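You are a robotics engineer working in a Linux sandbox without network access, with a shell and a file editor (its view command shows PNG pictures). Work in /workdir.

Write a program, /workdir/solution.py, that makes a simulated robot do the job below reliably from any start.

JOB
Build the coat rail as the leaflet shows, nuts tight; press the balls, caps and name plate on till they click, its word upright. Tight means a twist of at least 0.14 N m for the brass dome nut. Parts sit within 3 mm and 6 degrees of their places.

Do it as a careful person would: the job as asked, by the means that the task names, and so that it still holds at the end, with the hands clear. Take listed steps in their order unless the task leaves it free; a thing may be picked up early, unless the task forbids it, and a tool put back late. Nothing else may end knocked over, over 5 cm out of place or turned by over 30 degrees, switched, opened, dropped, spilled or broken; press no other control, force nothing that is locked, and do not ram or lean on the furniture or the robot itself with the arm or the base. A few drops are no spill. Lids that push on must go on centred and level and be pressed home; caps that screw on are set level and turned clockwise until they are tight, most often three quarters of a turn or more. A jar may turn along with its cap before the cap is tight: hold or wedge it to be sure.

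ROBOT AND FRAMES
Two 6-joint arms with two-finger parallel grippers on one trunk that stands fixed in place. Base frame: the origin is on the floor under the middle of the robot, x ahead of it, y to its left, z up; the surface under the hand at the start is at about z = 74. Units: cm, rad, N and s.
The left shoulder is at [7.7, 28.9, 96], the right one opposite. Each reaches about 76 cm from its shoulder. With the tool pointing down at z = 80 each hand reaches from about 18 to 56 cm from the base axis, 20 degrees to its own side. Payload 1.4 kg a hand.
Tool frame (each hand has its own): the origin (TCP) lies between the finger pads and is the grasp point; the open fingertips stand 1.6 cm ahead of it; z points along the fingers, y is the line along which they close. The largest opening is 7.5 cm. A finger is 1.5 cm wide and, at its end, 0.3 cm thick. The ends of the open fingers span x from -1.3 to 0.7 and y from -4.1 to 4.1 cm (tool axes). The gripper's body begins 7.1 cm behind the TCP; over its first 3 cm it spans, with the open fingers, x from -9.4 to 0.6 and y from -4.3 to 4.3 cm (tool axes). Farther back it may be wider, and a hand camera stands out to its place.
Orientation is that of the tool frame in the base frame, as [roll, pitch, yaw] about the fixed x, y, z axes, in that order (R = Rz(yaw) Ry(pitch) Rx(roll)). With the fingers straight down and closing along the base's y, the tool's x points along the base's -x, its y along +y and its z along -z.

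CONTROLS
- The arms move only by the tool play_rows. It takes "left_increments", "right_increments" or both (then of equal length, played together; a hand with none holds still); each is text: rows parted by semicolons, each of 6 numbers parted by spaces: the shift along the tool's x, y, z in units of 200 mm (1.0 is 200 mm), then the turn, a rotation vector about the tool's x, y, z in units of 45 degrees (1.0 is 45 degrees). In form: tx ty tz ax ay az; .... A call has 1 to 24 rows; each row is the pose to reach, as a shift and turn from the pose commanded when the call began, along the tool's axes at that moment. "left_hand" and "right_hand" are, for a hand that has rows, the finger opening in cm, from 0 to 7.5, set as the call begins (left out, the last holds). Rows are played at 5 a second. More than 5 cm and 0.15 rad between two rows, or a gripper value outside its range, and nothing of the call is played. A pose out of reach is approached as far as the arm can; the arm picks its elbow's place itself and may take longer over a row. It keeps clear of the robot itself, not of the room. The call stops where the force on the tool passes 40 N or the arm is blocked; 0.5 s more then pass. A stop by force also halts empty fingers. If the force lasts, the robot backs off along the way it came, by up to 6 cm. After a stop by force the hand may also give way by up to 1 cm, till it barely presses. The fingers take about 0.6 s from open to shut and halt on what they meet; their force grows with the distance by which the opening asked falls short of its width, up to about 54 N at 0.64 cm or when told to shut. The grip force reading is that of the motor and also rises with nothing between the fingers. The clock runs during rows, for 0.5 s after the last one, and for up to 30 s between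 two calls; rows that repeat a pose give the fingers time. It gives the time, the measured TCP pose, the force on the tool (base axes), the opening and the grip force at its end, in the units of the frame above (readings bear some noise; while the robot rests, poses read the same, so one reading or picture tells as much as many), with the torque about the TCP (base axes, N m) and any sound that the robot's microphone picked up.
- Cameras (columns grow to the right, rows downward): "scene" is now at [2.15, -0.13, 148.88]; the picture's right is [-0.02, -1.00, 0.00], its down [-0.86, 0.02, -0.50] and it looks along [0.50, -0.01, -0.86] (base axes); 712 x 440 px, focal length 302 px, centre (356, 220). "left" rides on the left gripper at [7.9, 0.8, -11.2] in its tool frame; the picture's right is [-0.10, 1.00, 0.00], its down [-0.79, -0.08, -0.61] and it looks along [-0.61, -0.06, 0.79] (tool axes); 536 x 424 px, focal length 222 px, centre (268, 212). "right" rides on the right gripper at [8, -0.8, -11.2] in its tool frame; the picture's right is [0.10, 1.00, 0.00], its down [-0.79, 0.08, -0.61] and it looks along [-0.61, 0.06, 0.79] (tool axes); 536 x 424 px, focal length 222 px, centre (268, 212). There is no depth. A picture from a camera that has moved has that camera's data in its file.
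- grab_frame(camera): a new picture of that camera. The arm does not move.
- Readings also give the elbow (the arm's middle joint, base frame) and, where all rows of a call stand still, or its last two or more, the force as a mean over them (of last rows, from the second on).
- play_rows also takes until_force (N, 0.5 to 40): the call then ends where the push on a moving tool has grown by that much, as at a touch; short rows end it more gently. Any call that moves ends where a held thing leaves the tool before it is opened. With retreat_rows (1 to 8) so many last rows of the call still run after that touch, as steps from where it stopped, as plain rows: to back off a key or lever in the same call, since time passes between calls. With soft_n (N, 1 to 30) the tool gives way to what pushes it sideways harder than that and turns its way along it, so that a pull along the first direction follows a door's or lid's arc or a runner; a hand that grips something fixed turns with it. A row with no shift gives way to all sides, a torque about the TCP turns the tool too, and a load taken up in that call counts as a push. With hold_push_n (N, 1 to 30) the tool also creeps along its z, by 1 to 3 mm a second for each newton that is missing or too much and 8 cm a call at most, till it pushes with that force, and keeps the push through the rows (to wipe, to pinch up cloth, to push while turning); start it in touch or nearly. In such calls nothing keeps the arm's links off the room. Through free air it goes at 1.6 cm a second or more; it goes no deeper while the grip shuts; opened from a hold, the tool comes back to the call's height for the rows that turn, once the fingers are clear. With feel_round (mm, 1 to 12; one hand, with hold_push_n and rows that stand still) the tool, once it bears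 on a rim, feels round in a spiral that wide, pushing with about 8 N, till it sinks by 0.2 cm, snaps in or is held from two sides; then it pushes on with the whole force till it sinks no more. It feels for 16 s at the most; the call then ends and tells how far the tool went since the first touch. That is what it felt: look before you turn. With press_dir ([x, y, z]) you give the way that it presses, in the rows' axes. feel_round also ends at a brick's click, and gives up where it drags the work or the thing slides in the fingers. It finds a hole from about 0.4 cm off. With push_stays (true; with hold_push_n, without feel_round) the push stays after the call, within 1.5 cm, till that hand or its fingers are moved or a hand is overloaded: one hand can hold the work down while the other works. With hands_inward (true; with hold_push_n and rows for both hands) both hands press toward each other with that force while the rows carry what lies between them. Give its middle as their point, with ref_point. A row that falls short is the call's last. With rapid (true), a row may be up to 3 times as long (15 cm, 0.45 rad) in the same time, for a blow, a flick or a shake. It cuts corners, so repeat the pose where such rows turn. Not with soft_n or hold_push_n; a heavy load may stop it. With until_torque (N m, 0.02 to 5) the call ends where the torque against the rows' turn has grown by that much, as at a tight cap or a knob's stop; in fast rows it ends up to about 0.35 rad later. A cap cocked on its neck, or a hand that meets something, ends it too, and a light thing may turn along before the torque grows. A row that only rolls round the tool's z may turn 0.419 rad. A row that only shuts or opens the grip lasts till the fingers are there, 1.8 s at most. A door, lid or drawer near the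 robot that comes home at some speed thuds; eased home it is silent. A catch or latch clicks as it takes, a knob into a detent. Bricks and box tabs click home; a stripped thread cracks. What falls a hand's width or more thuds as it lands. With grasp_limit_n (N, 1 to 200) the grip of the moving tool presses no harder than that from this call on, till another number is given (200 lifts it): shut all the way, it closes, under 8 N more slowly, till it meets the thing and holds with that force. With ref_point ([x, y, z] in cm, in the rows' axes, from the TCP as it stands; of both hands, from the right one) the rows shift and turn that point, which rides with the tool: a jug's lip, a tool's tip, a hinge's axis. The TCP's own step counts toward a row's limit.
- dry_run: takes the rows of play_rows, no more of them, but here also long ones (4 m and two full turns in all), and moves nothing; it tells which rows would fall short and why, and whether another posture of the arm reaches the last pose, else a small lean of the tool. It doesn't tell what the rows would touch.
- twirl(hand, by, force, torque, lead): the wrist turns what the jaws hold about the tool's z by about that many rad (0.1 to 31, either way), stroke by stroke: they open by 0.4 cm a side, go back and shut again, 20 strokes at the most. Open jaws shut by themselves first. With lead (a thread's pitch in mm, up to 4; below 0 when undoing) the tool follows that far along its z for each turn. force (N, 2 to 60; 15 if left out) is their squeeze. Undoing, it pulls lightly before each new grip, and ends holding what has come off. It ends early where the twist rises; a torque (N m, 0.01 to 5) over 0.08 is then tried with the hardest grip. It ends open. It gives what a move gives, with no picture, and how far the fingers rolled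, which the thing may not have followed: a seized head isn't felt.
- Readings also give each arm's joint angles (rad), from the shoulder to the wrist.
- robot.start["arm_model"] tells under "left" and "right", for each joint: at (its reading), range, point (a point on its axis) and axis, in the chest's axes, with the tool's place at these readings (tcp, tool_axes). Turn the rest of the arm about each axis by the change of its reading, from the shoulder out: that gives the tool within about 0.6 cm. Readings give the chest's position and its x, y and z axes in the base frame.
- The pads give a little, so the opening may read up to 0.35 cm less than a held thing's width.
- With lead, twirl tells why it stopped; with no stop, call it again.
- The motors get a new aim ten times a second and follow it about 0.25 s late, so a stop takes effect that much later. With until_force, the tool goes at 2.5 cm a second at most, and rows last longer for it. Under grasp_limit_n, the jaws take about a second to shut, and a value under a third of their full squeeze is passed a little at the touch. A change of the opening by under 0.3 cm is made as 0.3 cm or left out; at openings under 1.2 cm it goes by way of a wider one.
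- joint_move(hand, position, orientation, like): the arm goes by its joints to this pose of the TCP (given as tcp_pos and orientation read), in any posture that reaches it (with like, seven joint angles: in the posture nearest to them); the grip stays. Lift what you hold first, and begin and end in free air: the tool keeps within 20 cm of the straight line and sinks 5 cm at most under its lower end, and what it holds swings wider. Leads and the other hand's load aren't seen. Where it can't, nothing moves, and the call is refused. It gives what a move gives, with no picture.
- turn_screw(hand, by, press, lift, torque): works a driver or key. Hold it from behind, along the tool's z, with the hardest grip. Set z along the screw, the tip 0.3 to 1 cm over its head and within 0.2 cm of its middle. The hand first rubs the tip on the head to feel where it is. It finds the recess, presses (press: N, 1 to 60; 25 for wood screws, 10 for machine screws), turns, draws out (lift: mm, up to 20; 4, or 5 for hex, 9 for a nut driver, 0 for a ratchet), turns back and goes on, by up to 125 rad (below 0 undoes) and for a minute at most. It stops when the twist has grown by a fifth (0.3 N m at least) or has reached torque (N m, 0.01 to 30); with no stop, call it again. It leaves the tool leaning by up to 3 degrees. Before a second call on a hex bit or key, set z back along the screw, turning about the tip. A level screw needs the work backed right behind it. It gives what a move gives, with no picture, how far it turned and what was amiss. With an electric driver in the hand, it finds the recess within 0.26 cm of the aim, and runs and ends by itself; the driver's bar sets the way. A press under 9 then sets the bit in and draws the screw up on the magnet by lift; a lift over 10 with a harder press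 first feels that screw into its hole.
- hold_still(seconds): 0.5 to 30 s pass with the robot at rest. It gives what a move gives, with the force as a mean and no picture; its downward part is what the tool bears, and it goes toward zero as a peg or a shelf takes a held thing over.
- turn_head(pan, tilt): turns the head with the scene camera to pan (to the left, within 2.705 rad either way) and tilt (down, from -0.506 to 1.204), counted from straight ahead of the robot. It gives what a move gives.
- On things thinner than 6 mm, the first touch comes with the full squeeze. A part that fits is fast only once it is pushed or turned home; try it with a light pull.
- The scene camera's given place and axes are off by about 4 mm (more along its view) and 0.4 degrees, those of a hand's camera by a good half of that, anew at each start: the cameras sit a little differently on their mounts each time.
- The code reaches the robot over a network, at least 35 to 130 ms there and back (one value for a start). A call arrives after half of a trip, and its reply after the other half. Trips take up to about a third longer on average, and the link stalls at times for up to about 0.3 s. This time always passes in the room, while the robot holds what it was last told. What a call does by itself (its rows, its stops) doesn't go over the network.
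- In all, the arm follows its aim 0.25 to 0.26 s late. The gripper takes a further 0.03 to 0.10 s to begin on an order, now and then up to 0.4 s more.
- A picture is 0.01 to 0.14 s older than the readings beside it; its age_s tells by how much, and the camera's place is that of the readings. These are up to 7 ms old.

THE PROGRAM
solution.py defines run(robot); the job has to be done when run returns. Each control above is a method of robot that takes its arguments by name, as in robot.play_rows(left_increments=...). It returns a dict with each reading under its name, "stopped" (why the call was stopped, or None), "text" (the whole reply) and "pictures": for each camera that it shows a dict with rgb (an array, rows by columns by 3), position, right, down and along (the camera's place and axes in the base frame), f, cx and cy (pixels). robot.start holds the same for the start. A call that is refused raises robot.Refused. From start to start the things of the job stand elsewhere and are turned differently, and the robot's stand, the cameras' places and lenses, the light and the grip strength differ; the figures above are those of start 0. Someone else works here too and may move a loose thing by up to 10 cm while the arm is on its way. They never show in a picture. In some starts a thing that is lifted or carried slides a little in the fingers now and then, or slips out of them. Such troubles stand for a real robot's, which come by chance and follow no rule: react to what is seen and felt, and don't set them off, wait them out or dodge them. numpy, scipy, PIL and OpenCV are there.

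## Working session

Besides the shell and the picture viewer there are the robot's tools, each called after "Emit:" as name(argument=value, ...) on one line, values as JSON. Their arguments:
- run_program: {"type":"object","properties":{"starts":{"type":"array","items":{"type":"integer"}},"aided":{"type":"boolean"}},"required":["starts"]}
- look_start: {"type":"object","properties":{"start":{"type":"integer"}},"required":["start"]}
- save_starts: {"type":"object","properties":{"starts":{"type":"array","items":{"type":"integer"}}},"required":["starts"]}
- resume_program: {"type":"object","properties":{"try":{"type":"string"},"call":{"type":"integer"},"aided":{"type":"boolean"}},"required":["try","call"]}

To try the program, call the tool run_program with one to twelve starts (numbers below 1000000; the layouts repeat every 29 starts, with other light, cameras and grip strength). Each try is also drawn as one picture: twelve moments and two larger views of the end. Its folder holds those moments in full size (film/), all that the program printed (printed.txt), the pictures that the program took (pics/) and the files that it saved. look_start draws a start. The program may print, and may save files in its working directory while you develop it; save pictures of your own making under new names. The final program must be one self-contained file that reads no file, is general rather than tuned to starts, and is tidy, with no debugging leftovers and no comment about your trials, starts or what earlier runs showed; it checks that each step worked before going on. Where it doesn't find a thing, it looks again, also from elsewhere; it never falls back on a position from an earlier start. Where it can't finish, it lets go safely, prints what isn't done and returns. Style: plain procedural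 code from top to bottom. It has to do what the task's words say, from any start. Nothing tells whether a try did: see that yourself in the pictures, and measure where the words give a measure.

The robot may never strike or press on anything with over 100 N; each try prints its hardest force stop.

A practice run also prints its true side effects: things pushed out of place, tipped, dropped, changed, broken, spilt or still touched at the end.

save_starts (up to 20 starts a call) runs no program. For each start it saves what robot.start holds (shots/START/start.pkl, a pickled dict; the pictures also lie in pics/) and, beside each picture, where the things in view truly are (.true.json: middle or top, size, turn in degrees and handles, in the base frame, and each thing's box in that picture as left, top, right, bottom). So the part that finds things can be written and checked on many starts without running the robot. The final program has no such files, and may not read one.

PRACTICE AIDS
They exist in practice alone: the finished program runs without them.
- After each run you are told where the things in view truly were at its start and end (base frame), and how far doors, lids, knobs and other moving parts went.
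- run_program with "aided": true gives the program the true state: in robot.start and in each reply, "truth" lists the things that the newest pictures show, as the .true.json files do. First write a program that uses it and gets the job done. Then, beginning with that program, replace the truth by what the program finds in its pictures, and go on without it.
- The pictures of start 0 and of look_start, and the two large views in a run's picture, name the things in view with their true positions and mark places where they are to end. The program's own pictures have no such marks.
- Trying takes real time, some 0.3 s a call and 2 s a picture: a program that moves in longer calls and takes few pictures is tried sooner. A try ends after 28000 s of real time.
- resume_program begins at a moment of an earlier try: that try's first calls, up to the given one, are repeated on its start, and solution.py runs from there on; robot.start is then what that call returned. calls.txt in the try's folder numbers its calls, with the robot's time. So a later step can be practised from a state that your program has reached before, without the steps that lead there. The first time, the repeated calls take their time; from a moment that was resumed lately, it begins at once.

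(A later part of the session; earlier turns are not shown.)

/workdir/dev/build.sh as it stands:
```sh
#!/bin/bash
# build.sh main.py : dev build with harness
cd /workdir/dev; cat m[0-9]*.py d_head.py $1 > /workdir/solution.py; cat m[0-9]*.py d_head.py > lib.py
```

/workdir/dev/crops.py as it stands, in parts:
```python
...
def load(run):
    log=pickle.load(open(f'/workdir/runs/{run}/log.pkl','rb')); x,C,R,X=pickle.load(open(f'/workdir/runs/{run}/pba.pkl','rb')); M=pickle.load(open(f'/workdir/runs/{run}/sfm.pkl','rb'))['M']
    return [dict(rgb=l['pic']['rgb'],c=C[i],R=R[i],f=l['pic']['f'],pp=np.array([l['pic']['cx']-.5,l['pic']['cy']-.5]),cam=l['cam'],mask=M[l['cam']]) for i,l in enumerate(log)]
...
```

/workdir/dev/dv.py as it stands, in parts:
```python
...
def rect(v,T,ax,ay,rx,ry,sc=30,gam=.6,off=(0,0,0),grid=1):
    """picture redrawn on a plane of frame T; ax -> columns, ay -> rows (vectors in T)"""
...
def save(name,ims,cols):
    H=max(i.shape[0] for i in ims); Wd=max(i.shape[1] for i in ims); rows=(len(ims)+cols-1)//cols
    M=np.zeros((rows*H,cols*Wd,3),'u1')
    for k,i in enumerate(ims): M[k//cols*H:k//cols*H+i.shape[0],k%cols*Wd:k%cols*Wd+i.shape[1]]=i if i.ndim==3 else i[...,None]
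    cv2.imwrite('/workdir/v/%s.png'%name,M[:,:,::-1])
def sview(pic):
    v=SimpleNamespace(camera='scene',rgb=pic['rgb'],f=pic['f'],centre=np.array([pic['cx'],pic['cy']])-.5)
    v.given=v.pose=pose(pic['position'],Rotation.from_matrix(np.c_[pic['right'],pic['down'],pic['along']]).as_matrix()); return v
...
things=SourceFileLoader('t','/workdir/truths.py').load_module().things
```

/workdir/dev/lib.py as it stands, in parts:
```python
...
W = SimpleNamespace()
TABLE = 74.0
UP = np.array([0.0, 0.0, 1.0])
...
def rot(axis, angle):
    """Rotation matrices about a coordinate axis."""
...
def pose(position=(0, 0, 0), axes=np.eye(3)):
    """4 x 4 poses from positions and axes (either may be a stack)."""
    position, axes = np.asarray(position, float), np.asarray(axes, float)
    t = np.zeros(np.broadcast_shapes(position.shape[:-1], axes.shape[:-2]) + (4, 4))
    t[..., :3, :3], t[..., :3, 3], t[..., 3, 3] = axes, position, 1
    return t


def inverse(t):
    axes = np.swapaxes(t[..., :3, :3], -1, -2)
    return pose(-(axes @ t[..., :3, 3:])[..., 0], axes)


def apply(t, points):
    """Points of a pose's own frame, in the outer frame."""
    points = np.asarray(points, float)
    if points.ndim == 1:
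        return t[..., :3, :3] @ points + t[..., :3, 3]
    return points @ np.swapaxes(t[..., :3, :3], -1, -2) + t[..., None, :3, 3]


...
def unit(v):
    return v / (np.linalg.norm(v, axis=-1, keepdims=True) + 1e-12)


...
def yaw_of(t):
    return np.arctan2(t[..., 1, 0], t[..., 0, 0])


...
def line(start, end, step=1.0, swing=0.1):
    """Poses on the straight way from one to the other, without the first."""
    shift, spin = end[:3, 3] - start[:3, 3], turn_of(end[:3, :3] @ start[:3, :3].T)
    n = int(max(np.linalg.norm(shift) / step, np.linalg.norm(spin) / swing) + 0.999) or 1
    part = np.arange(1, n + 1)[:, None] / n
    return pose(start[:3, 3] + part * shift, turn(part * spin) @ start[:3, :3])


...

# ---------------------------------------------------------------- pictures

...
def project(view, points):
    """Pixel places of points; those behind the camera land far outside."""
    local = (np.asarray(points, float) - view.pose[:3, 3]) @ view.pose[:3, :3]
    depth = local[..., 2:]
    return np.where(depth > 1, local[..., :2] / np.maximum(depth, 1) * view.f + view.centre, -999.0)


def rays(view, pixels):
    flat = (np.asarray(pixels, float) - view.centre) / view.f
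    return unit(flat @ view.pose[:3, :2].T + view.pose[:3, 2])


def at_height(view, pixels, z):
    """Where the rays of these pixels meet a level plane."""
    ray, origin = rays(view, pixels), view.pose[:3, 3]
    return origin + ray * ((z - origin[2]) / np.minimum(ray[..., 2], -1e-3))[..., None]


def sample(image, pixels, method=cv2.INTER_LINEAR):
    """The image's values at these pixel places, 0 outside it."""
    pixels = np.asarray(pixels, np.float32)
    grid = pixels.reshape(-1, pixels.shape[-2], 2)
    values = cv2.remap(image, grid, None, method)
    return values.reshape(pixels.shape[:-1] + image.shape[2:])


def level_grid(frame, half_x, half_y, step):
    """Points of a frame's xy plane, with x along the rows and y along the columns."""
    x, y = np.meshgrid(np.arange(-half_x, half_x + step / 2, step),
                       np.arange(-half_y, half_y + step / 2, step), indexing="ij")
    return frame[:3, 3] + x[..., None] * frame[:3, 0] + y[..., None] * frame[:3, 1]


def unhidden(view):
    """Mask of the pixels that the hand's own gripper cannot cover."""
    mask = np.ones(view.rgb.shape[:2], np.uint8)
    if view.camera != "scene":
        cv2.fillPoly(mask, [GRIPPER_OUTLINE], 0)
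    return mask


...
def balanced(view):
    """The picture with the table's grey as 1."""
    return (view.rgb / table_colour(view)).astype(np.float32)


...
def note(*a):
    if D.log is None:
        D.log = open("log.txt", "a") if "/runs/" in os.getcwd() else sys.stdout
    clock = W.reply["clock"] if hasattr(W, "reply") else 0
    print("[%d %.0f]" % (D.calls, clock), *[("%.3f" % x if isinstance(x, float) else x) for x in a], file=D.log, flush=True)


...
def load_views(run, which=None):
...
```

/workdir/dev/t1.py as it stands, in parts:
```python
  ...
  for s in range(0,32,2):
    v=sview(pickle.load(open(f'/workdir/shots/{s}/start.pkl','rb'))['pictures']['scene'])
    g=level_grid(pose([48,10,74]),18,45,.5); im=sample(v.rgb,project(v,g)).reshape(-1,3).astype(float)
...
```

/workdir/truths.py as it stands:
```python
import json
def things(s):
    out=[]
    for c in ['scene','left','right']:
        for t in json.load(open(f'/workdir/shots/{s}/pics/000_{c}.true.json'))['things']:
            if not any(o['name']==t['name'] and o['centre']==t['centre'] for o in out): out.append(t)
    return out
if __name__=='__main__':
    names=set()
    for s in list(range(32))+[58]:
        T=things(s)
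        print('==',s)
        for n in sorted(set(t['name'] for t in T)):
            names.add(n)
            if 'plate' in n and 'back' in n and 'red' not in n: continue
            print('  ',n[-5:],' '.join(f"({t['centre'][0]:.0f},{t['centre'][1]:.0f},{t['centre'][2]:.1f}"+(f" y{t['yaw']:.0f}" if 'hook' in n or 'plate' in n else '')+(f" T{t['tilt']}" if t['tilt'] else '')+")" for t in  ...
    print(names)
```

View /workdir/v/hull.png

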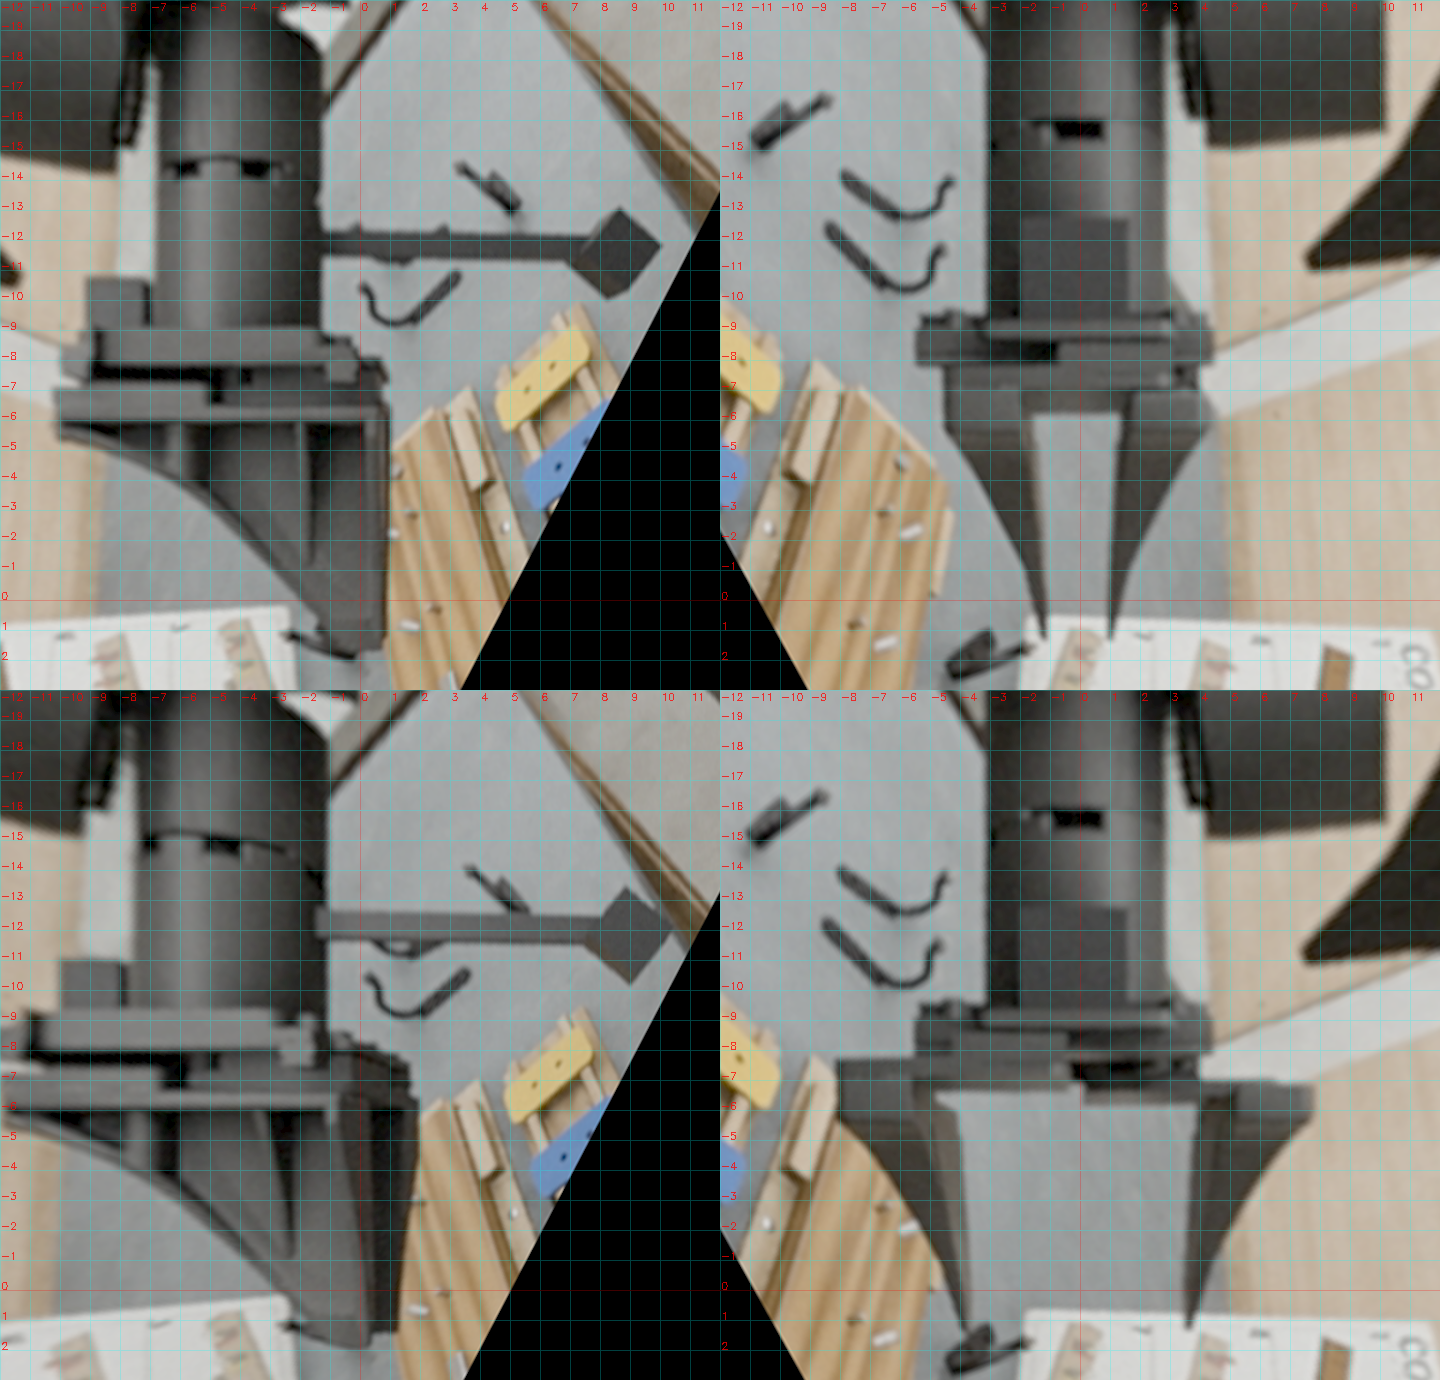

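```bash
cd /workdir/dev; export OMP_NUM_THREADS=1 OPENBLAS_NUM_THREADS=1
cat > t2.py <<'E'
from dv import *
def crop(v,c,half=2.2,n=200):
    d=unit(np.array(c)-v.pose[:3,3]); r=unit(np.cross(d,UP)); dn=np.cross(d,r)
    return rect(v,pose(c,np.c_[r,dn,d]),[1,0,0],[0,1,0],(-half,half),(-half,half),sc=n/2/half,gam=.8,grid=0)
ims=[]
for s in (0,2,9,10):
    V=load_views('008_start%d'%s)
    for t in things(s):
        if ('nut' in t['name'] or 'ball' in t['name'] or 'cap' in t['name']) and (t['tilt'] or t['centre'][2]>75.3 or s==9):
            c=np.array(t['centre'])
            ok=[v for v in V[1:] if sample(unhidden(v),project(v,[c]),0)[0] and np.abs(project(v,c)-v.centre).max()<200]
            ok.sort(key=lambda v:np.linalg.norm(v.pose[:3,3]-c))
            for v in ok[:2]+[V[0]]:
                im=crop(v,c,n=150); cv2.putText(im,'%d %s T%s d%.0f'%(s,t['name'][-4:],t['tilt'],np.linalg.norm(v.pose[:3,3]-c)),(2,12),0,.4,(0,255,255),1); ims.append(im)
save('parts',ims,10)
E
python3 t2.py
```

```text
(no output)
```

View /workdir/v/parts.png

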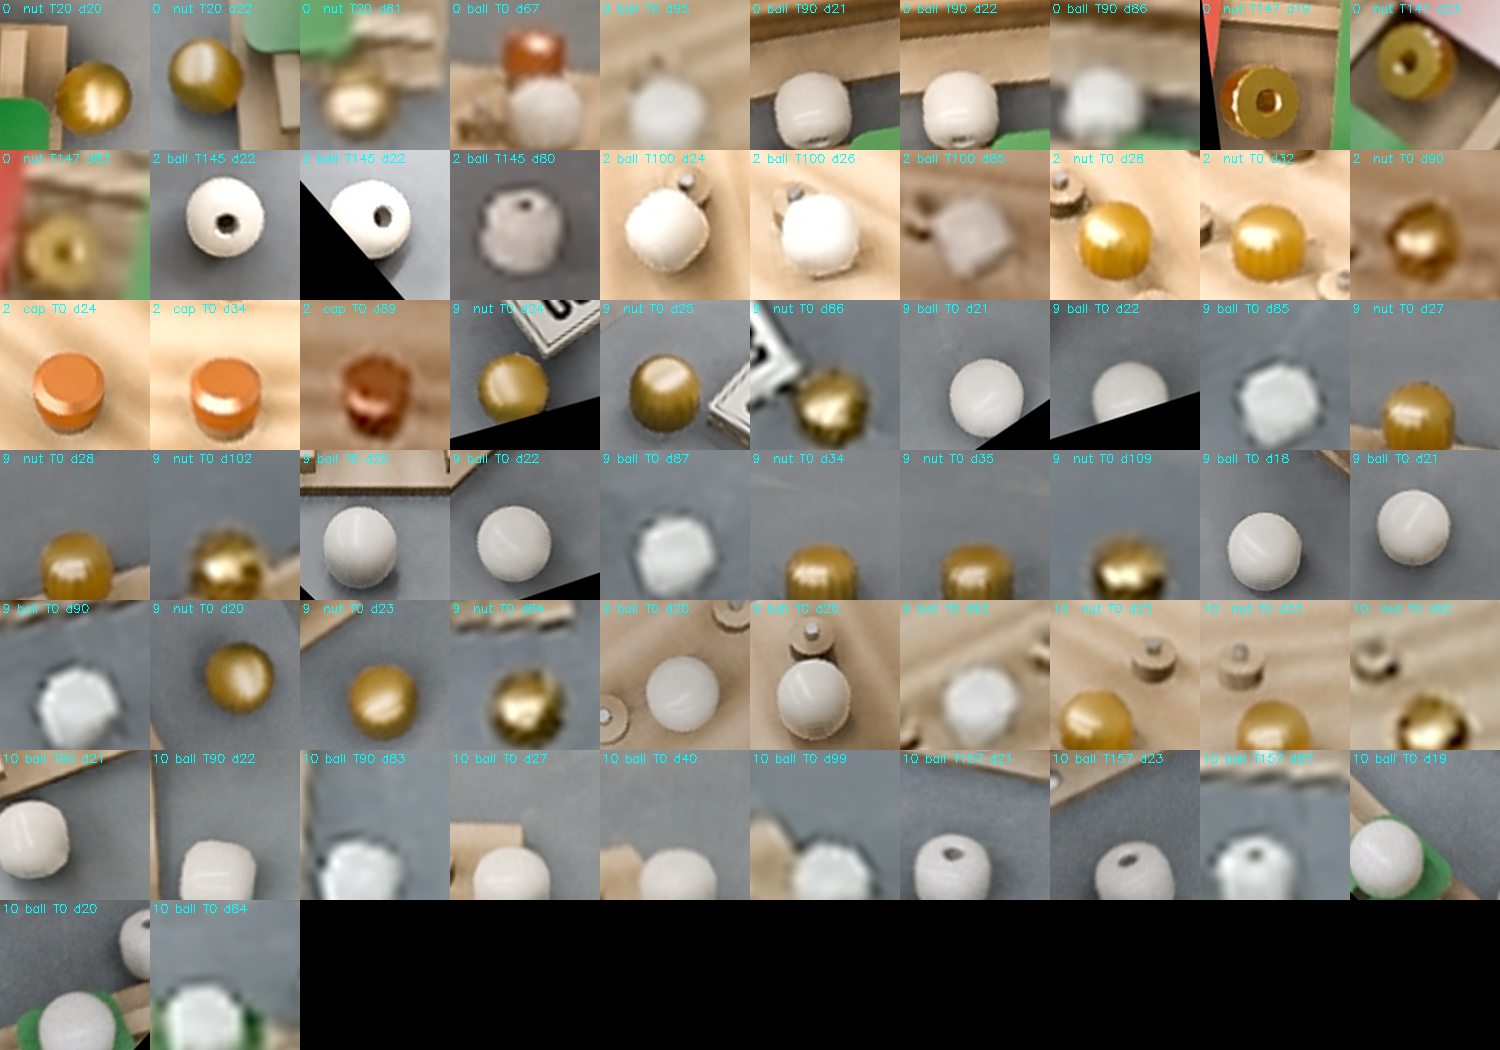

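```bash
cd /workdir; python3 - <<'E'
from truths import things
for s in range(29):
    T=things(s)
    o=[(t['name'][-4:].strip(),t['tilt'],t['centre'][2],round(t['centre'][0]),round(t['centre'][1])) for t in T if t['tilt']]
    r=[t for t in T if t['name'].startswith('red')]
    print(s,len(T),'red',r and (round(r[0]['centre'][0]),round(r[0]['centre'][1]),round(r[0]['yaw'])),o)
print([t for t in things(2) if 'cap' in t['name']][0]); print([t for t in things(0) if 'hook' in t['name']][0]);print([t for t in things(0) if 'nut' in t['name']][1]);print([t for t in things(0) if 'ball' in t['name']][1]);print([t for t in things(0) if 'red' in t['name']][0])
E
```

```text
0 16 red (41, 13, -90) [('nut', 20, 75.1, 36, 4), ('ball', 90, 75.1, 46, 8), ('nut', 147, 75.6, 40, 10)]
1 16 red (37, 14, -93) []
2 16 red (28, 27, -91) [('ball', 145, 75.1, 31, 5), ('ball', 100, 76.0, 45, -7)]
3 16 red (34, 26, -92) []
4 16 red (38, 29, -90) []
5 16 red (29, 16, -87) [('nut', 30, 76.1, 39, -16), ('nut', 180, 74.8, 28, 0)]
6 16 red (30, 30, -87) [('ball', 41, 75.2, 62, -14), ('nut', 20, 75.1, 29, 18)]
7 16 red (28, 18, -92) [('ball', 145, 76.0, 40, -8)]
8 16 red (32, 29, -92) [('nut', 180, 74.8, 65, 8)]
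9 16 red (48, 10, -90) []
10 16 red (43, 16, -91) [('ball', 90, 75.1, 40, 3), ('ball', 157, 75.2, 48, 5)]
11 16 red (33, 15, -92) [('nut', 180, 74.8, 35, -22), ('ball', 90, 75.1, 30, 2)]
12 16 red (32, 27, -89) []
13 16 red (31, 21, -89) [('nut', 20, 75.1, 36, 13), ('nut', 34, 75.3, 47, -4)]
14 16 red (34, 16, -92) [('nut', 90, 75.1, 41, -8), ('ball', 90, 75.1, 31, -8)]
15 16 red (25, 24, -90) [('ball', 145, 75.1, 39, -6)]
16 16 red (31, 21, -101) []
17 16 red (35, 12, -93) [('ball', 7, 76.6, 36, 2)]
18 16 red (29, 24, -89) [('nut', 90, 75.1, 21, 13)]
19 16 red (33, 18, -81) [('nut', 19, 75.1, 39, 15)]
20 16 red (48, 15, -80) []
21 16 red (35, 22, -93) [('nut', 138, 75.0, 49, -1), ('ball', 90, 76.0, 56, -8)]
22 16 red (30, 16, -86) [('ball', 180, 75.0, 71, -28), ('nut', 29, 76.1, 47, -29)]
23 16 red (33, 25, -88) [('nut', 180, 74.8, 34, -3), ('nut', 6, 76.3, 36, 14)]
24 16 red (27, 25, -97) [('nut', 20, 76.6, 25, 23)]
25 16 red (37, 29, -96) [('nut', 180, 74.8, 44, -30)]
26 16 red (30, 13, -92) [('nut', 25, 76.1, 41, -26)]
27 16 red (39, 1, -95) [('nut', 28, 76.1, 59, -30), ('nut', 31, 75.2, 40, -35)]
28 16 red (25, 6, -89) [('ball', 90, 75.1, 24, -12)]
{'name': 'copper cover cap', 'centre': [49.6, -13.3, 76.3], 'size': [2.1, 2.1, 1.2], 'yaw': -110.0, 'tilt': 0, 'foot_top_z': [75.7, 76.8], 'box': [476, 179, 485, 188]}
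{'name': 'swan neck hook', 'centre': [48.6, 45.2, 77.3], 'size': [1.8, 8.4, 6.8], 'yaw': 95.0, 'tilt': 0, 'foot_top_z': [73.9, 80.7], 'box': [183, 195, 196, 226]}
{'name': 'brass dome nut', 'centre': [38.0, -23.7, 74.9], 'size': [2.2, 2.2, 1.7], 'yaw': -32.0, 'tilt': 0, 'foot_top_z': [74.0, 75.7]}
{'name': 'white ball', 'centre': [41.4, -37.6, 75.0], 'size': [2.2, 2.2, 2.0], 'yaw': -2.0, 'tilt': 0, 'foot_top_z': [74.0, 76.0], 'box': [479, 226, 488, 235]}
{'name': 'red back plate', 'centre': [40.7, 13.0, 75.7], 'size': [3.4, 7.8, 0.4], 'yaw': -90.0, 'tilt': 0, 'foot_top_z': [75.5, 75.9], 'box': [294, 221, 308, 247]}
```

```bash
cd /workdir/dev; export OMP_NUM_THREADS=1 OPENBLAS_NUM_THREADS=1; cat > t2.py <<'E'
from dv import *
import json
S={}
for s in range(32):
    st=pickle.load(open(f'/workdir/shots/{s}/start.pkl','rb'))
    for cam in ('scene','left','right'):
        v=sview(st['pictures'][cam]); v.camera=cam
        try: b=balanced(v)
        except Exception as e: print(s,cam,e); continue
        for t in json.load(open(f'/workdir/shots/{s}/pics/000_{cam}.true.json'))['things']:
            if 'box' not in t or 'hook' in t['name']: continue
            x0,y0,x1,y1=t['box']; w,h=x1-x0,y1-y0
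            if min(w,h)<6 or ('plate' not in t['name'] and abs(w-h)>.3*w): continue
            k=.28 if 'plate' not in t['name'] else .12
            m=np.zeros(b.shape[:2],'u1'); cv2.circle(m,((x0+x1)//2,(y0+y1)//2),int(k*min(w,h)+.5),1,-1)
            S.setdefault((t['name'].split()[0],cam=='scene'),[]).append(b[m>0])
        if cam=='scene':
            r=[t for t in things(s) if t['name'].startswith('red')][0]
            P=level_grid(pose(np.add(r['centre'],[13.5,0,.7])),2.5,10,.5); c=sample(b,project(v,P)).reshape(-1,3); c=c[(c[:,0]>1.15*c[:,2])&(c[:,0]>.6)]
            S.setdefault(('wood',True),[]).append(c)
for s in (0,2,9,10):
    V=load_views('008_start%d'%s); r=[t for t in things(s) if t['name'].startswith('red')][0]
    for v in V[1:]:
        b=balanced(v); P=level_grid(pose(np.add(r['centre'],[13.5,0,.7])),2.5,10,.5); c=sample(b,project(v,P)).reshape(-1,3); c=c[(c[:,0]>1.15*c[:,2])&(c[:,0]>.6)]
        S.setdefault(('wood',False),[]).append(c)
col=dict(red=(255,0,0),yellow=(255,255,0),green=(0,200,0),blue=(60,60,255),brass=(255,150,0),white=(255,255,255),copper=(255,0,255),wood=(0,255,255))
ims=[]
for sc in (True,False):
  for mode in (0,1):
    im=np.zeros((450,700,3),'u1')
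    for x in np.arange(-1,2.1,.25):
        cv2.line(im,(int(200+x*250),0),(int(200+x*250),450),(50,50,50)); cv2.putText(im,'%g'%x,(int(200+x*250),445),0,.4,(200,200,200))
        cv2.line(im,(0,int(300-x*250)),(700,int(300-x*250)),(50,50,50)); cv2.putText(im,'%g'%x,(0,int(300-x*250)),0,.4,(200,200,200))
    for (n,k),c in S.items():
        if k!=sc: continue
        c=np.log(np.concatenate(c)+.05); c=c[np.random.default_rng(0).permutation(len(c))[:1200]]
        x=c[:,1]-c[:,2]; y=c[:,0]-c[:,1] if mode==0 else c[:,0]
        for p,q in zip(x,y): cv2.circle(im,(int(200+p*250),int(300-q*250)),0,col[n])
    ims.append(im)
save('col',ims,2)
E
python3 t2.py
```

```text
(no output)
```

View /workdir/v/col.png

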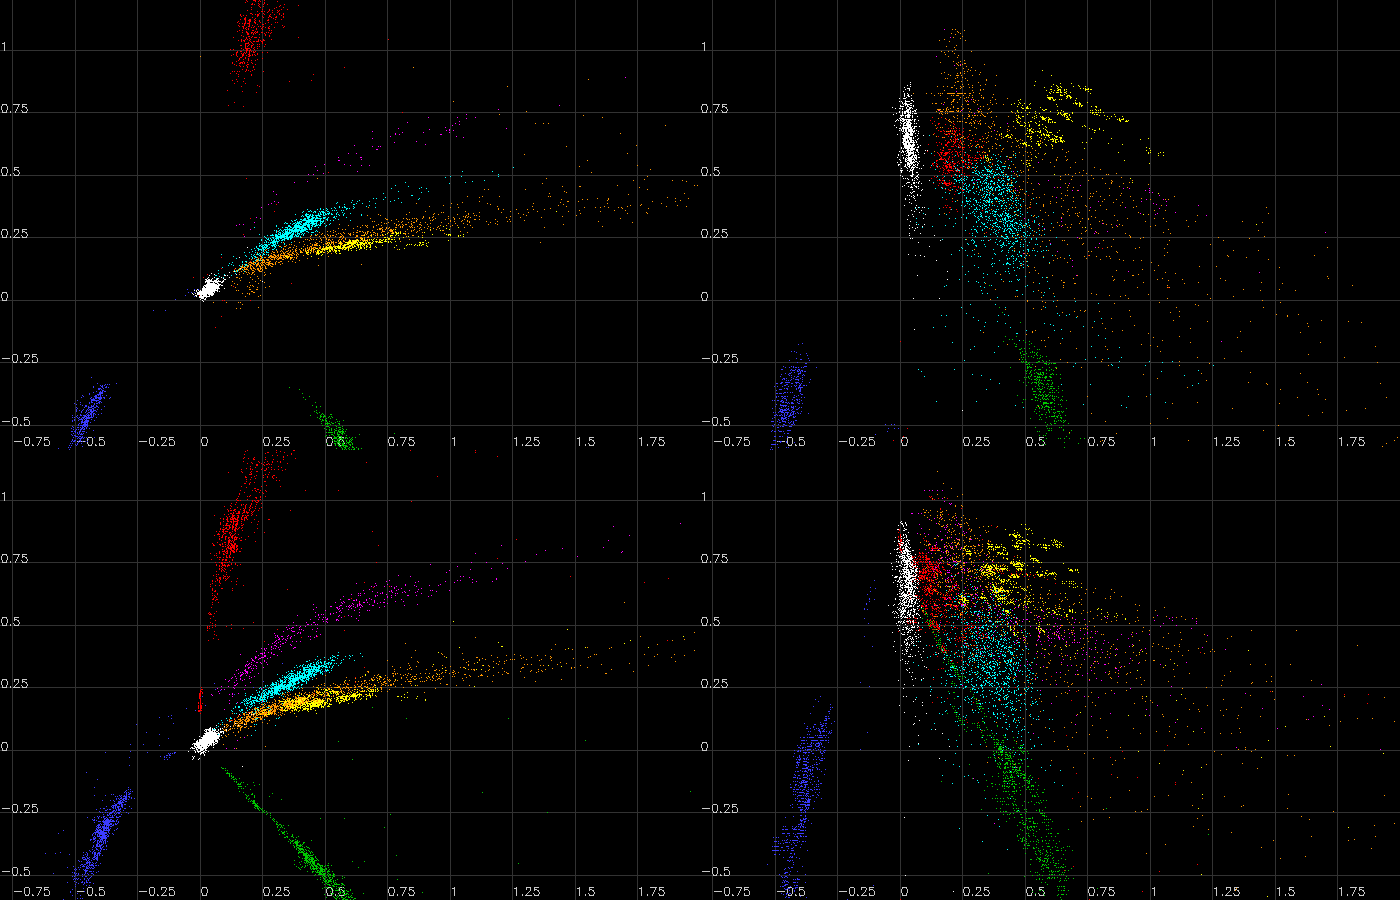

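```bash
cd /workdir/dev; export OMP_NUM_THREADS=1 OPENBLAS_NUM_THREADS=1; python3 - <<'E'
s=open('t2.py').read()
s=s[:s.index('col=dict')]+'''
for (n,k),c in sorted(S.items()):
    c=np.concatenate(c)/[1.075,1.03,1]
    h=cv2.cvtColor(c[None].astype('f4'),cv2.COLOR_RGB2HSV)[0]; h[:,0]=(h[:,0]+60)%360-60
    q=[3,15,50,85,97]
    print(n,k,len(c),np.percentile(h[:,0],q).round(0),np.percentile(h[:,1],q).round(2),np.percentile(h[:,2],q).round(2))
'''
exec(s)
E
```

```text
blue False 3019 [215. 216. 218. 219. 224.] [0.25 0.47 0.56 0.65 0.72] [0.52 1.41 1.65 1.88 1.99]
blue True 603 [215. 216. 216. 217. 219.] [0.56 0.59 0.65 0.68 0.72] [1.2  1.45 1.58 1.72 1.76]
brass False 9792 [34. 37. 39. 41. 44.] [0.14 0.25 0.46 0.77 0.95] [0.67 1.06 1.55 2.   2.29]
brass True 2156 [33. 36. 39. 41. 51.] [0.18 0.27 0.51 0.8  1.  ] [0.43 0.79 1.4  2.03 2.35]
copper False 506 [16. 19. 22. 24. 26.] [0.24 0.36 0.6  0.77 0.9 ] [1.02 1.27 1.52 2.   2.31]
copper True 81 [18. 21. 23. 25. 26.] [0.34 0.48 0.74 0.84 0.95] [0.98 1.15 1.34 1.92 2.38]
green False 3820 [118. 124. 127. 131. 138.] [0.15 0.27 0.42 0.5  0.57] [0.72 1.07 1.31 1.51 1.7 ]
green True 571 [120. 122. 125. 127. 128.] [0.41 0.43 0.48 0.52 0.58] [0.84 1.05 1.17 1.25 1.33]
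red False 3467 [-11.   2.   4.   6.  21.] [0.14 0.48 0.63 0.74 0.85] [1.1  1.43 1.71 1.95 2.1 ]
red True 587 [ 4.  4.  5.  6. 23.] [0.38 0.67 0.72 0.77 0.8 ] [0.22 1.43 1.58 1.73 1.8 ]
white False 9277 [-15.  22.  98. 216. 248.] [0.01 0.01 0.03 0.06 0.09] [1.21 1.52 1.76 2.   2.16]
white True 2166 [ -7.  24.  55. 210. 236.] [0.   0.01 0.02 0.05 0.07] [1.25 1.54 1.72 1.93 2.07]
wood False 36081 [28. 30. 31. 32. 34.] [0.22 0.34 0.45 0.53 0.58] [0.88 1.06 1.25 1.48 1.67]
wood True 11279 [29. 30. 31. 33. 34.] [0.23 0.38 0.47 0.55 0.67] [0.7  1.05 1.27 1.46 1.56]
yellow False 2741 [37. 38. 41. 42. 44.] [0.3  0.39 0.45 0.54 0.65] [1.34 1.63 1.84 2.05 2.14]
yellow True 656 [40. 41. 42. 43. 44.] [0.43 0.49 0.55 0.62 0.72] [1.56 1.7  1.86 2.04 2.12]
```

```bash
cd /workdir/dev; export OMP_NUM_THREADS=1 OPENBLAS_NUM_THREADS=1
cat > t2.py <<'E'
from dv import *
V=load_views('008_start0')
for i,v in enumerate(V): print(i,v.camera,v.pose[:3,3].round(0),end='; ')
def best(c,k=0):
    c=np.array(c,float); ok=[v for v in V[1:] if sample(unhidden(v),project(v,c+np.array([[0,0,0],[4,4,0],[-4,-4,0],[4,-4,0],[-4,4,0]])),0).all()]
    ok.sort(key=lambda v:np.linalg.norm((v.pose[:3,3]-c)*[2,2,1])); return ok[min(k,len(ok)-1)]
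ims=[]
for c,z in (([53,26],76.45),([53,-6],76.45),([41,24],75.9),([41,7],75.9),([55,-28],74.9),([48,-28],74.9)):
    v=best(c+[z]); print(v.pose[:3,3])
    ims.append(rect(v,pose([0,0,z]),[0,1,0],[1,0,0],(c[1]-10,c[1]+10),(c[0]-10,c[0]+10),sc=25,gam=1))
save('fix',ims,3)
E
python3 t2.py
```

```text
0 scene [  2.   2. 149.]; 1 left [ 30.  17. 101.]; 2 left [38. -7. 97.]; 3 left [45. 21. 97.]; 4 left [36. 10. 94.]; 5 left [39.  1. 95.]; 6 left [30. 24. 95.]; 7 left [ 35.   9. 100.]; 8 left [39. 32. 93.]; 9 left [43. 17. 98.]; 10 left [35.  9. 94.]; 11 left [24. 26. 98.]; 12 left [ 41.  13. 100.]; 13 left [ 41.  19. 101.]; 14 left [ 39.  13. 101.]; 15 right [46.  2. 97.]; 16 right [48. -9. 96.]; 17 right [ 40. -11. 101.]; 18 right [ 49. -27.  97.]; 19 right [ 32. -15.  99.]; 20 right [35. -4. 96.]; 21 right [ 44. -14.  94.]; 22 right [ 40. -20.  97.]; 23 right [ 39. -18.  96.]; 24 right [ 25.  -3. 100.]; 25 right [29.  2. 95.]; 26 right [ 37. -10.  97.]; 27 right [ 43. -18. 100.]; 28 right [ 38. -19.  96.]; [ 40.753  19.073 100.596]
[ 40.424 -11.493 101.424]
[ 40.753  19.073 100.596]
[45.931  2.37  97.095]
[ 40.406 -19.733  97.497]
[ 39.258 -17.871  95.997]
```

View /workdir/v/fix.png

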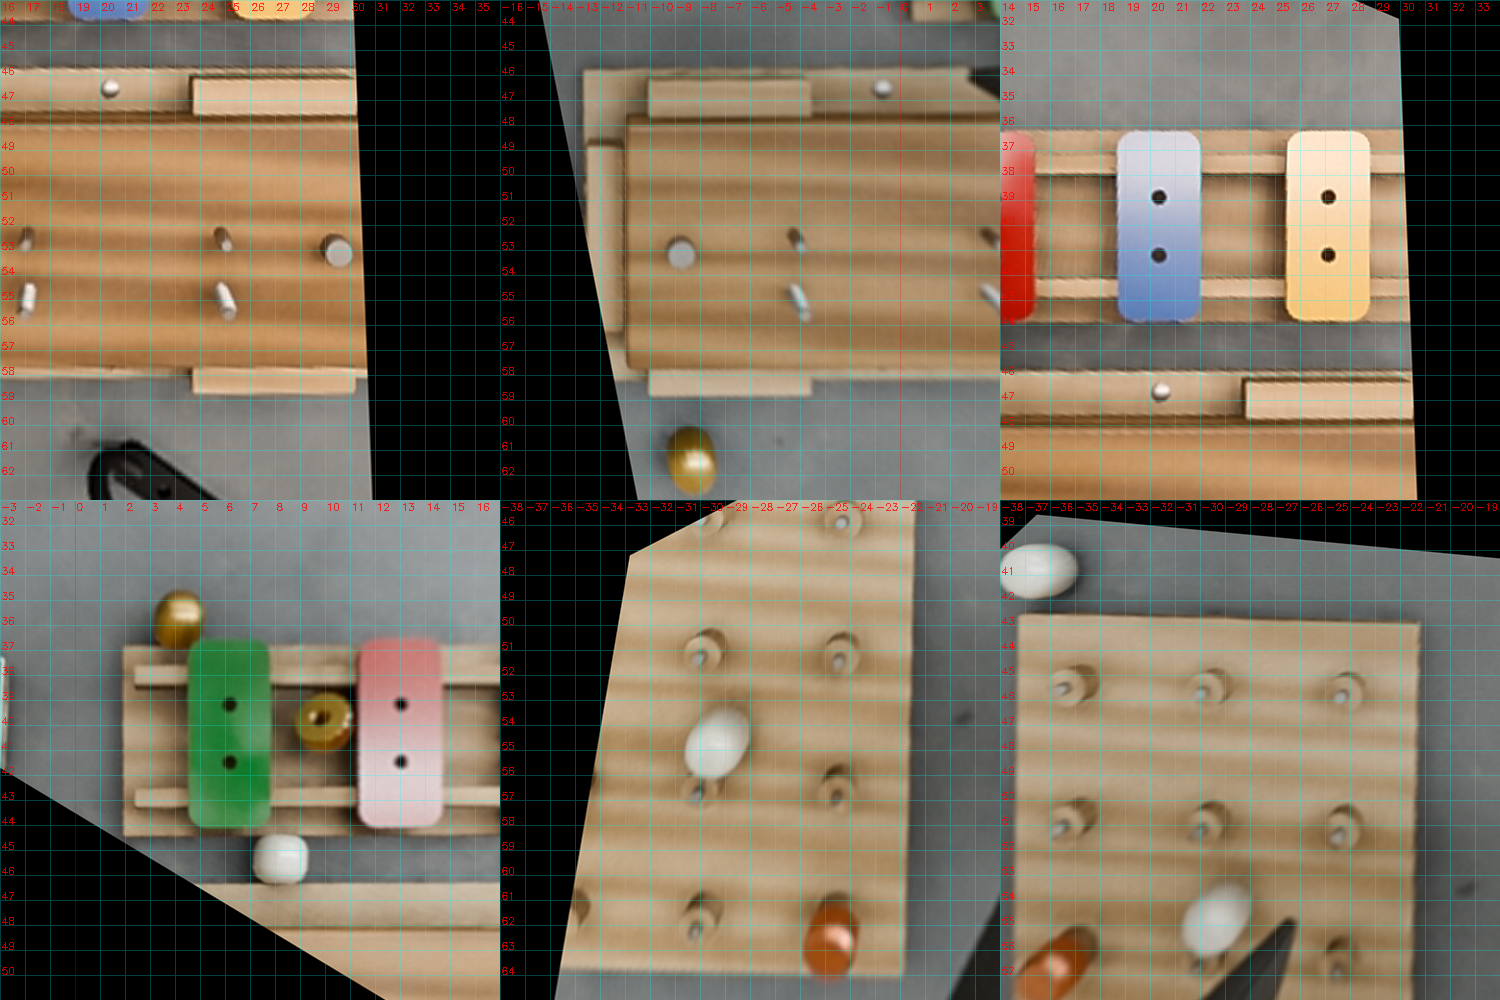

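```bash
cd /workdir/dev; export OMP_NUM_THREADS=1 OPENBLAS_NUM_THREADS=1
cat > m4_scene.py <<'E'


# ----------------------------------------------------------------- colours

PLATE_HUES = {"red": 4, "yellow": 41, "green": 126, "blue": 217}


def ramp(x, low, high):
    return np.clip((x - low) / (high - low), 0, 1)


def table_colour(view):
    """The picture's colour of the grey table top."""
    centre = [48, 10, TABLE] if view.camera == "scene" else view.pose[:3, 3] * [1, 1, 0] + [5, 0, TABLE]
    pixels = project(view, level_grid(pose(centre), 20, 45, 0.7))
    seen = sample(unhidden(view), pixels, cv2.INTER_NEAREST) > 0
    rgb = sample(view.rgb, pixels)[seen].astype(float)
    top = rgb.max(1)
    return np.median(rgb[(top - rgb.min(1) < 0.22 * top) & (top > 65) & (top < 175)], 0)


def balanced(view):
    """The picture with white as neutral and the table's brightness as 1."""
    return (view.rgb / (table_colour(view) * [1.075, 1.03, 1])).astype(np.float32)


def likeness(kind, rgb):
    """How well balanced colours suit a material, from 0 to 1."""
    hue, strength, value = np.moveaxis(cv2.cvtColor(rgb.reshape(1, -1, 3), cv2.COLOR_RGB2HSV).reshape(rgb.shape), -1, 0)
    if kind == "table":
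        return ramp(strength, 0.2, 0.14) * ramp(np.abs(value - 1), 0.35, 0.25) * ramp(rgb[..., 2] - rgb[..., 0], 0, 0.03)
    if kind in ("ball", "name"):
        return ramp(strength, 0.2, 0.1) * ramp(value, 1.15, 1.4)
    if kind == "hook":
        return ramp(value, 0.7, 0.35) * ramp(strength * value, 0.2, 0.12)
    middle, width, least = {"wood": (31, 6, 0.12), "nut": (44, 10, 0.2), "cap": (18, 9, 0.3), "red": (0, 12, 0.25),
                            "yellow": (44, 8, 0.25), "green": (126, 40, 0.2), "blue": (217, 25, 0.3)}[kind]
    return ramp(np.abs((hue - middle + 180) % 360 - 180), width + 1.5, width - 1.5) * ramp(strength, least, least + 0.1)


# ------------------------------------------------- the table from the head

def from_above(view, z, step=0.25):
    """The head's picture redrawn on a level plane, and the places of its pixels."""
    grid = level_grid(pose([50, 15, z]), 38, 70, step)
    return sample(balanced(view), project(view, grid)), grid


def box_kernel(half, yaw, step, rim):
    """Weights that give the mean over a turned rectangle, less the mean over a rim round it."""
    n = int((np.hypot(*half) + 1.5 * rim) / step)
    local = np.abs(np.moveaxis(np.mgrid[-n:n + 1, -n:n + 1], 0, -1) * step @ rot(2, yaw)[:2, :2])
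    out = (local - half).max(-1)
    inside = ramp(out, step / 2, -step / 2)
    around = ramp(out, rim + step / 2, rim - step / 2) - inside
    return (inside / inside.sum() - 0.6 * around / around.sum()).astype(np.float32)


def find_rectangle(image, grid, half, yaws, rim=1.0):
    """The pose and the score of the rectangle that the image shows best."""
    step, best = grid[1, 0, 0] - grid[0, 0, 0], (-1, None)
    for yaw in yaws:
        scores = cv2.filter2D(image.astype(np.float32), -1, box_kernel(half, yaw, step, rim))
        if scores.max() > best[0]:
            best = scores.max(), pose(grid.reshape(-1, 3)[scores.argmax()], rot(2, yaw))
    return best[1], best[0]


def within(points, frame, half):
    """Whether points lie over a rectangle."""
    return (np.abs(apply(inverse(frame), points)[..., :2]) < half).all(-1)


def find_table_edge(view):
    """The frame of the table's front edge: x points into the table."""
    best = (0, None)
    table = likeness("table", balanced(view))
    for yaw in np.radians(np.arange(-12, 12.1, 0.5)):
        grid = level_grid(pose([26, 10, TABLE], rot(2, yaw)), 14, 55, 0.4)
        share = sample(table, project(view, grid)).mean(1)
        rise = share[5:] - share[:-5]
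        if rise.max() > best[0]:
            best = rise.max(), pose(grid[rise.argmax() + 2].mean(0), rot(2, yaw))
    return best[1]


def find_leaflet(view):
    """The leaflet's pose (origin on its lower edge, z up along the sheet) and its corners in the picture."""
    white = likeness("name", balanced(view)) > 0.5
    ground = at_height(view, np.dstack(np.indices(white.shape)[::-1]), TABLE)
    white &= (ground[..., 0] > W.rail[0, 3] + 5) & (np.abs(ground[..., 1] - W.rail[1, 3]) < 55)
    sheets = cv2.findContours(cv2.morphologyEx(white.astype(np.uint8), cv2.MORPH_CLOSE, np.ones((3, 3))),
                              cv2.RETR_EXTERNAL, cv2.CHAIN_APPROX_NONE)[0]
    rim = max(sheets, key=cv2.contourArea)[:, 0].astype(float)
    corners = rim[(rim @ [[-1, 1, 1, -1], [1, 1, -1, -1]]).argmax(0)]
    left, right = at_height(view, corners[:2], TABLE)
    across = unit(left - right)
    back = np.cross(across, UP)
    ray, origin = rays(view, corners[3]), view.pose[:3, 3]
    upward = unit(origin + ray * ((left - origin) @ across) / (ray @ across) - left)
    note("leaf", left, right, np.linalg.norm(left-right), np.degrees(np.arctan2(upward @ back, upward[2])))
    return corners
E
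./build.sh e4.py; cat > t2.py <<'E'
from dv import *
ims=[]
for s in (0,2,9,10):
    v=load_views('008_start%d'%s,[0])[0]; v.pose=v.given
    t0=time.time()
    im,g=from_above(v,75.5)
    out=np.dstack([likeness('wood',im),likeness('nut',im),likeness('ball',im)]); out[...,1]+=likeness('cap',im)*.5;out[...,2]+=likeness('cap',im); out+=likeness('table',im)[...,None]*.25+likeness('hook',im)[...,None]*[0,.5,.5]
    edge=find_table_edge(v)
    w=likeness('wood',im)[::2,::2]*(apply(inverse(edge),g[::2,::2])[...,0]>0)
    W.rail,sc=find_rectangle(w,g[::2,::2],(6.7,23),np.radians(np.arange(-20,21,1.5)))
    w=w*~within(g[::2,::2],W.rail,(7.5,24))
    peg,sc2=find_rectangle(w,g[::2,::2],(10.65,8.05),np.radians(np.arange(0,180,3)))
    print(edge[:2,3],yaw_of(edge),W.rail[:2,3],yaw_of(W.rail),sc,peg[:2,3],yaw_of(peg),sc2,time.time()-t0)
    print(find_leaflet(v))
    ims+=[(np.clip(im[::-1,::-1]*120,0,255)).astype('u1'),(np.clip(out[::-1,::-1]*255,0,255)).astype('u1')]
save('o',ims,2)
E
python3 t2.py
```

```text
[27.2 10. ] 0.0 [53. 11.] -0.008726646259971648 0.7789507 [ 53.  -28.5] 0.0 0.73320705 0.5357646942138672
[0 0] leaf [72.788 30.873 74.   ] [ 72.315 -11.181  74.   ] 42.056 31.776
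[[324. 153.]
 [447. 177.]
 [476.  76.]
 [333.  54.]]
[19.201 10.119] -0.017453292519943295 [43. 29.] -0.008726646259971648 0.8011183 [47.5 -7. ] 2.775073510670984 0.685186 0.5151684284210205
[0 0] leaf [56.907 55.311 74.   ] [64.22  14.279 74.   ] 41.678 39.868
[[240. 174.]
 [365. 181.]
 [370.  81.]
 [233.  75.]]
[37.6 10. ] 0.0 [63.  9.] -0.008726646259971648 0.7779602 [ 54.  -29.5] 0.05235987755982989 0.6946407 0.3887817859649658
[0 0] leaf [88.047 28.455 74.   ] [ 80.389 -12.82   74.   ] 41.979 29.936
[[342. 122.]
 [457. 158.]
 [496.  58.]
 [360.  26.]]
[31.6 10. ] 0.0 [57.5 15.5] -0.008726646259971648 0.8095578 [ 52.5 -20.5] 0.0 0.78980684 0.35356712341308594
[0 0] leaf [82.964 32.3   74.   ] [70.396 -8.036 74.   ] 42.248 31.506
[[331. 140.]
 [430. 183.]
 [470.  94.]
 [351.  56.]]
```

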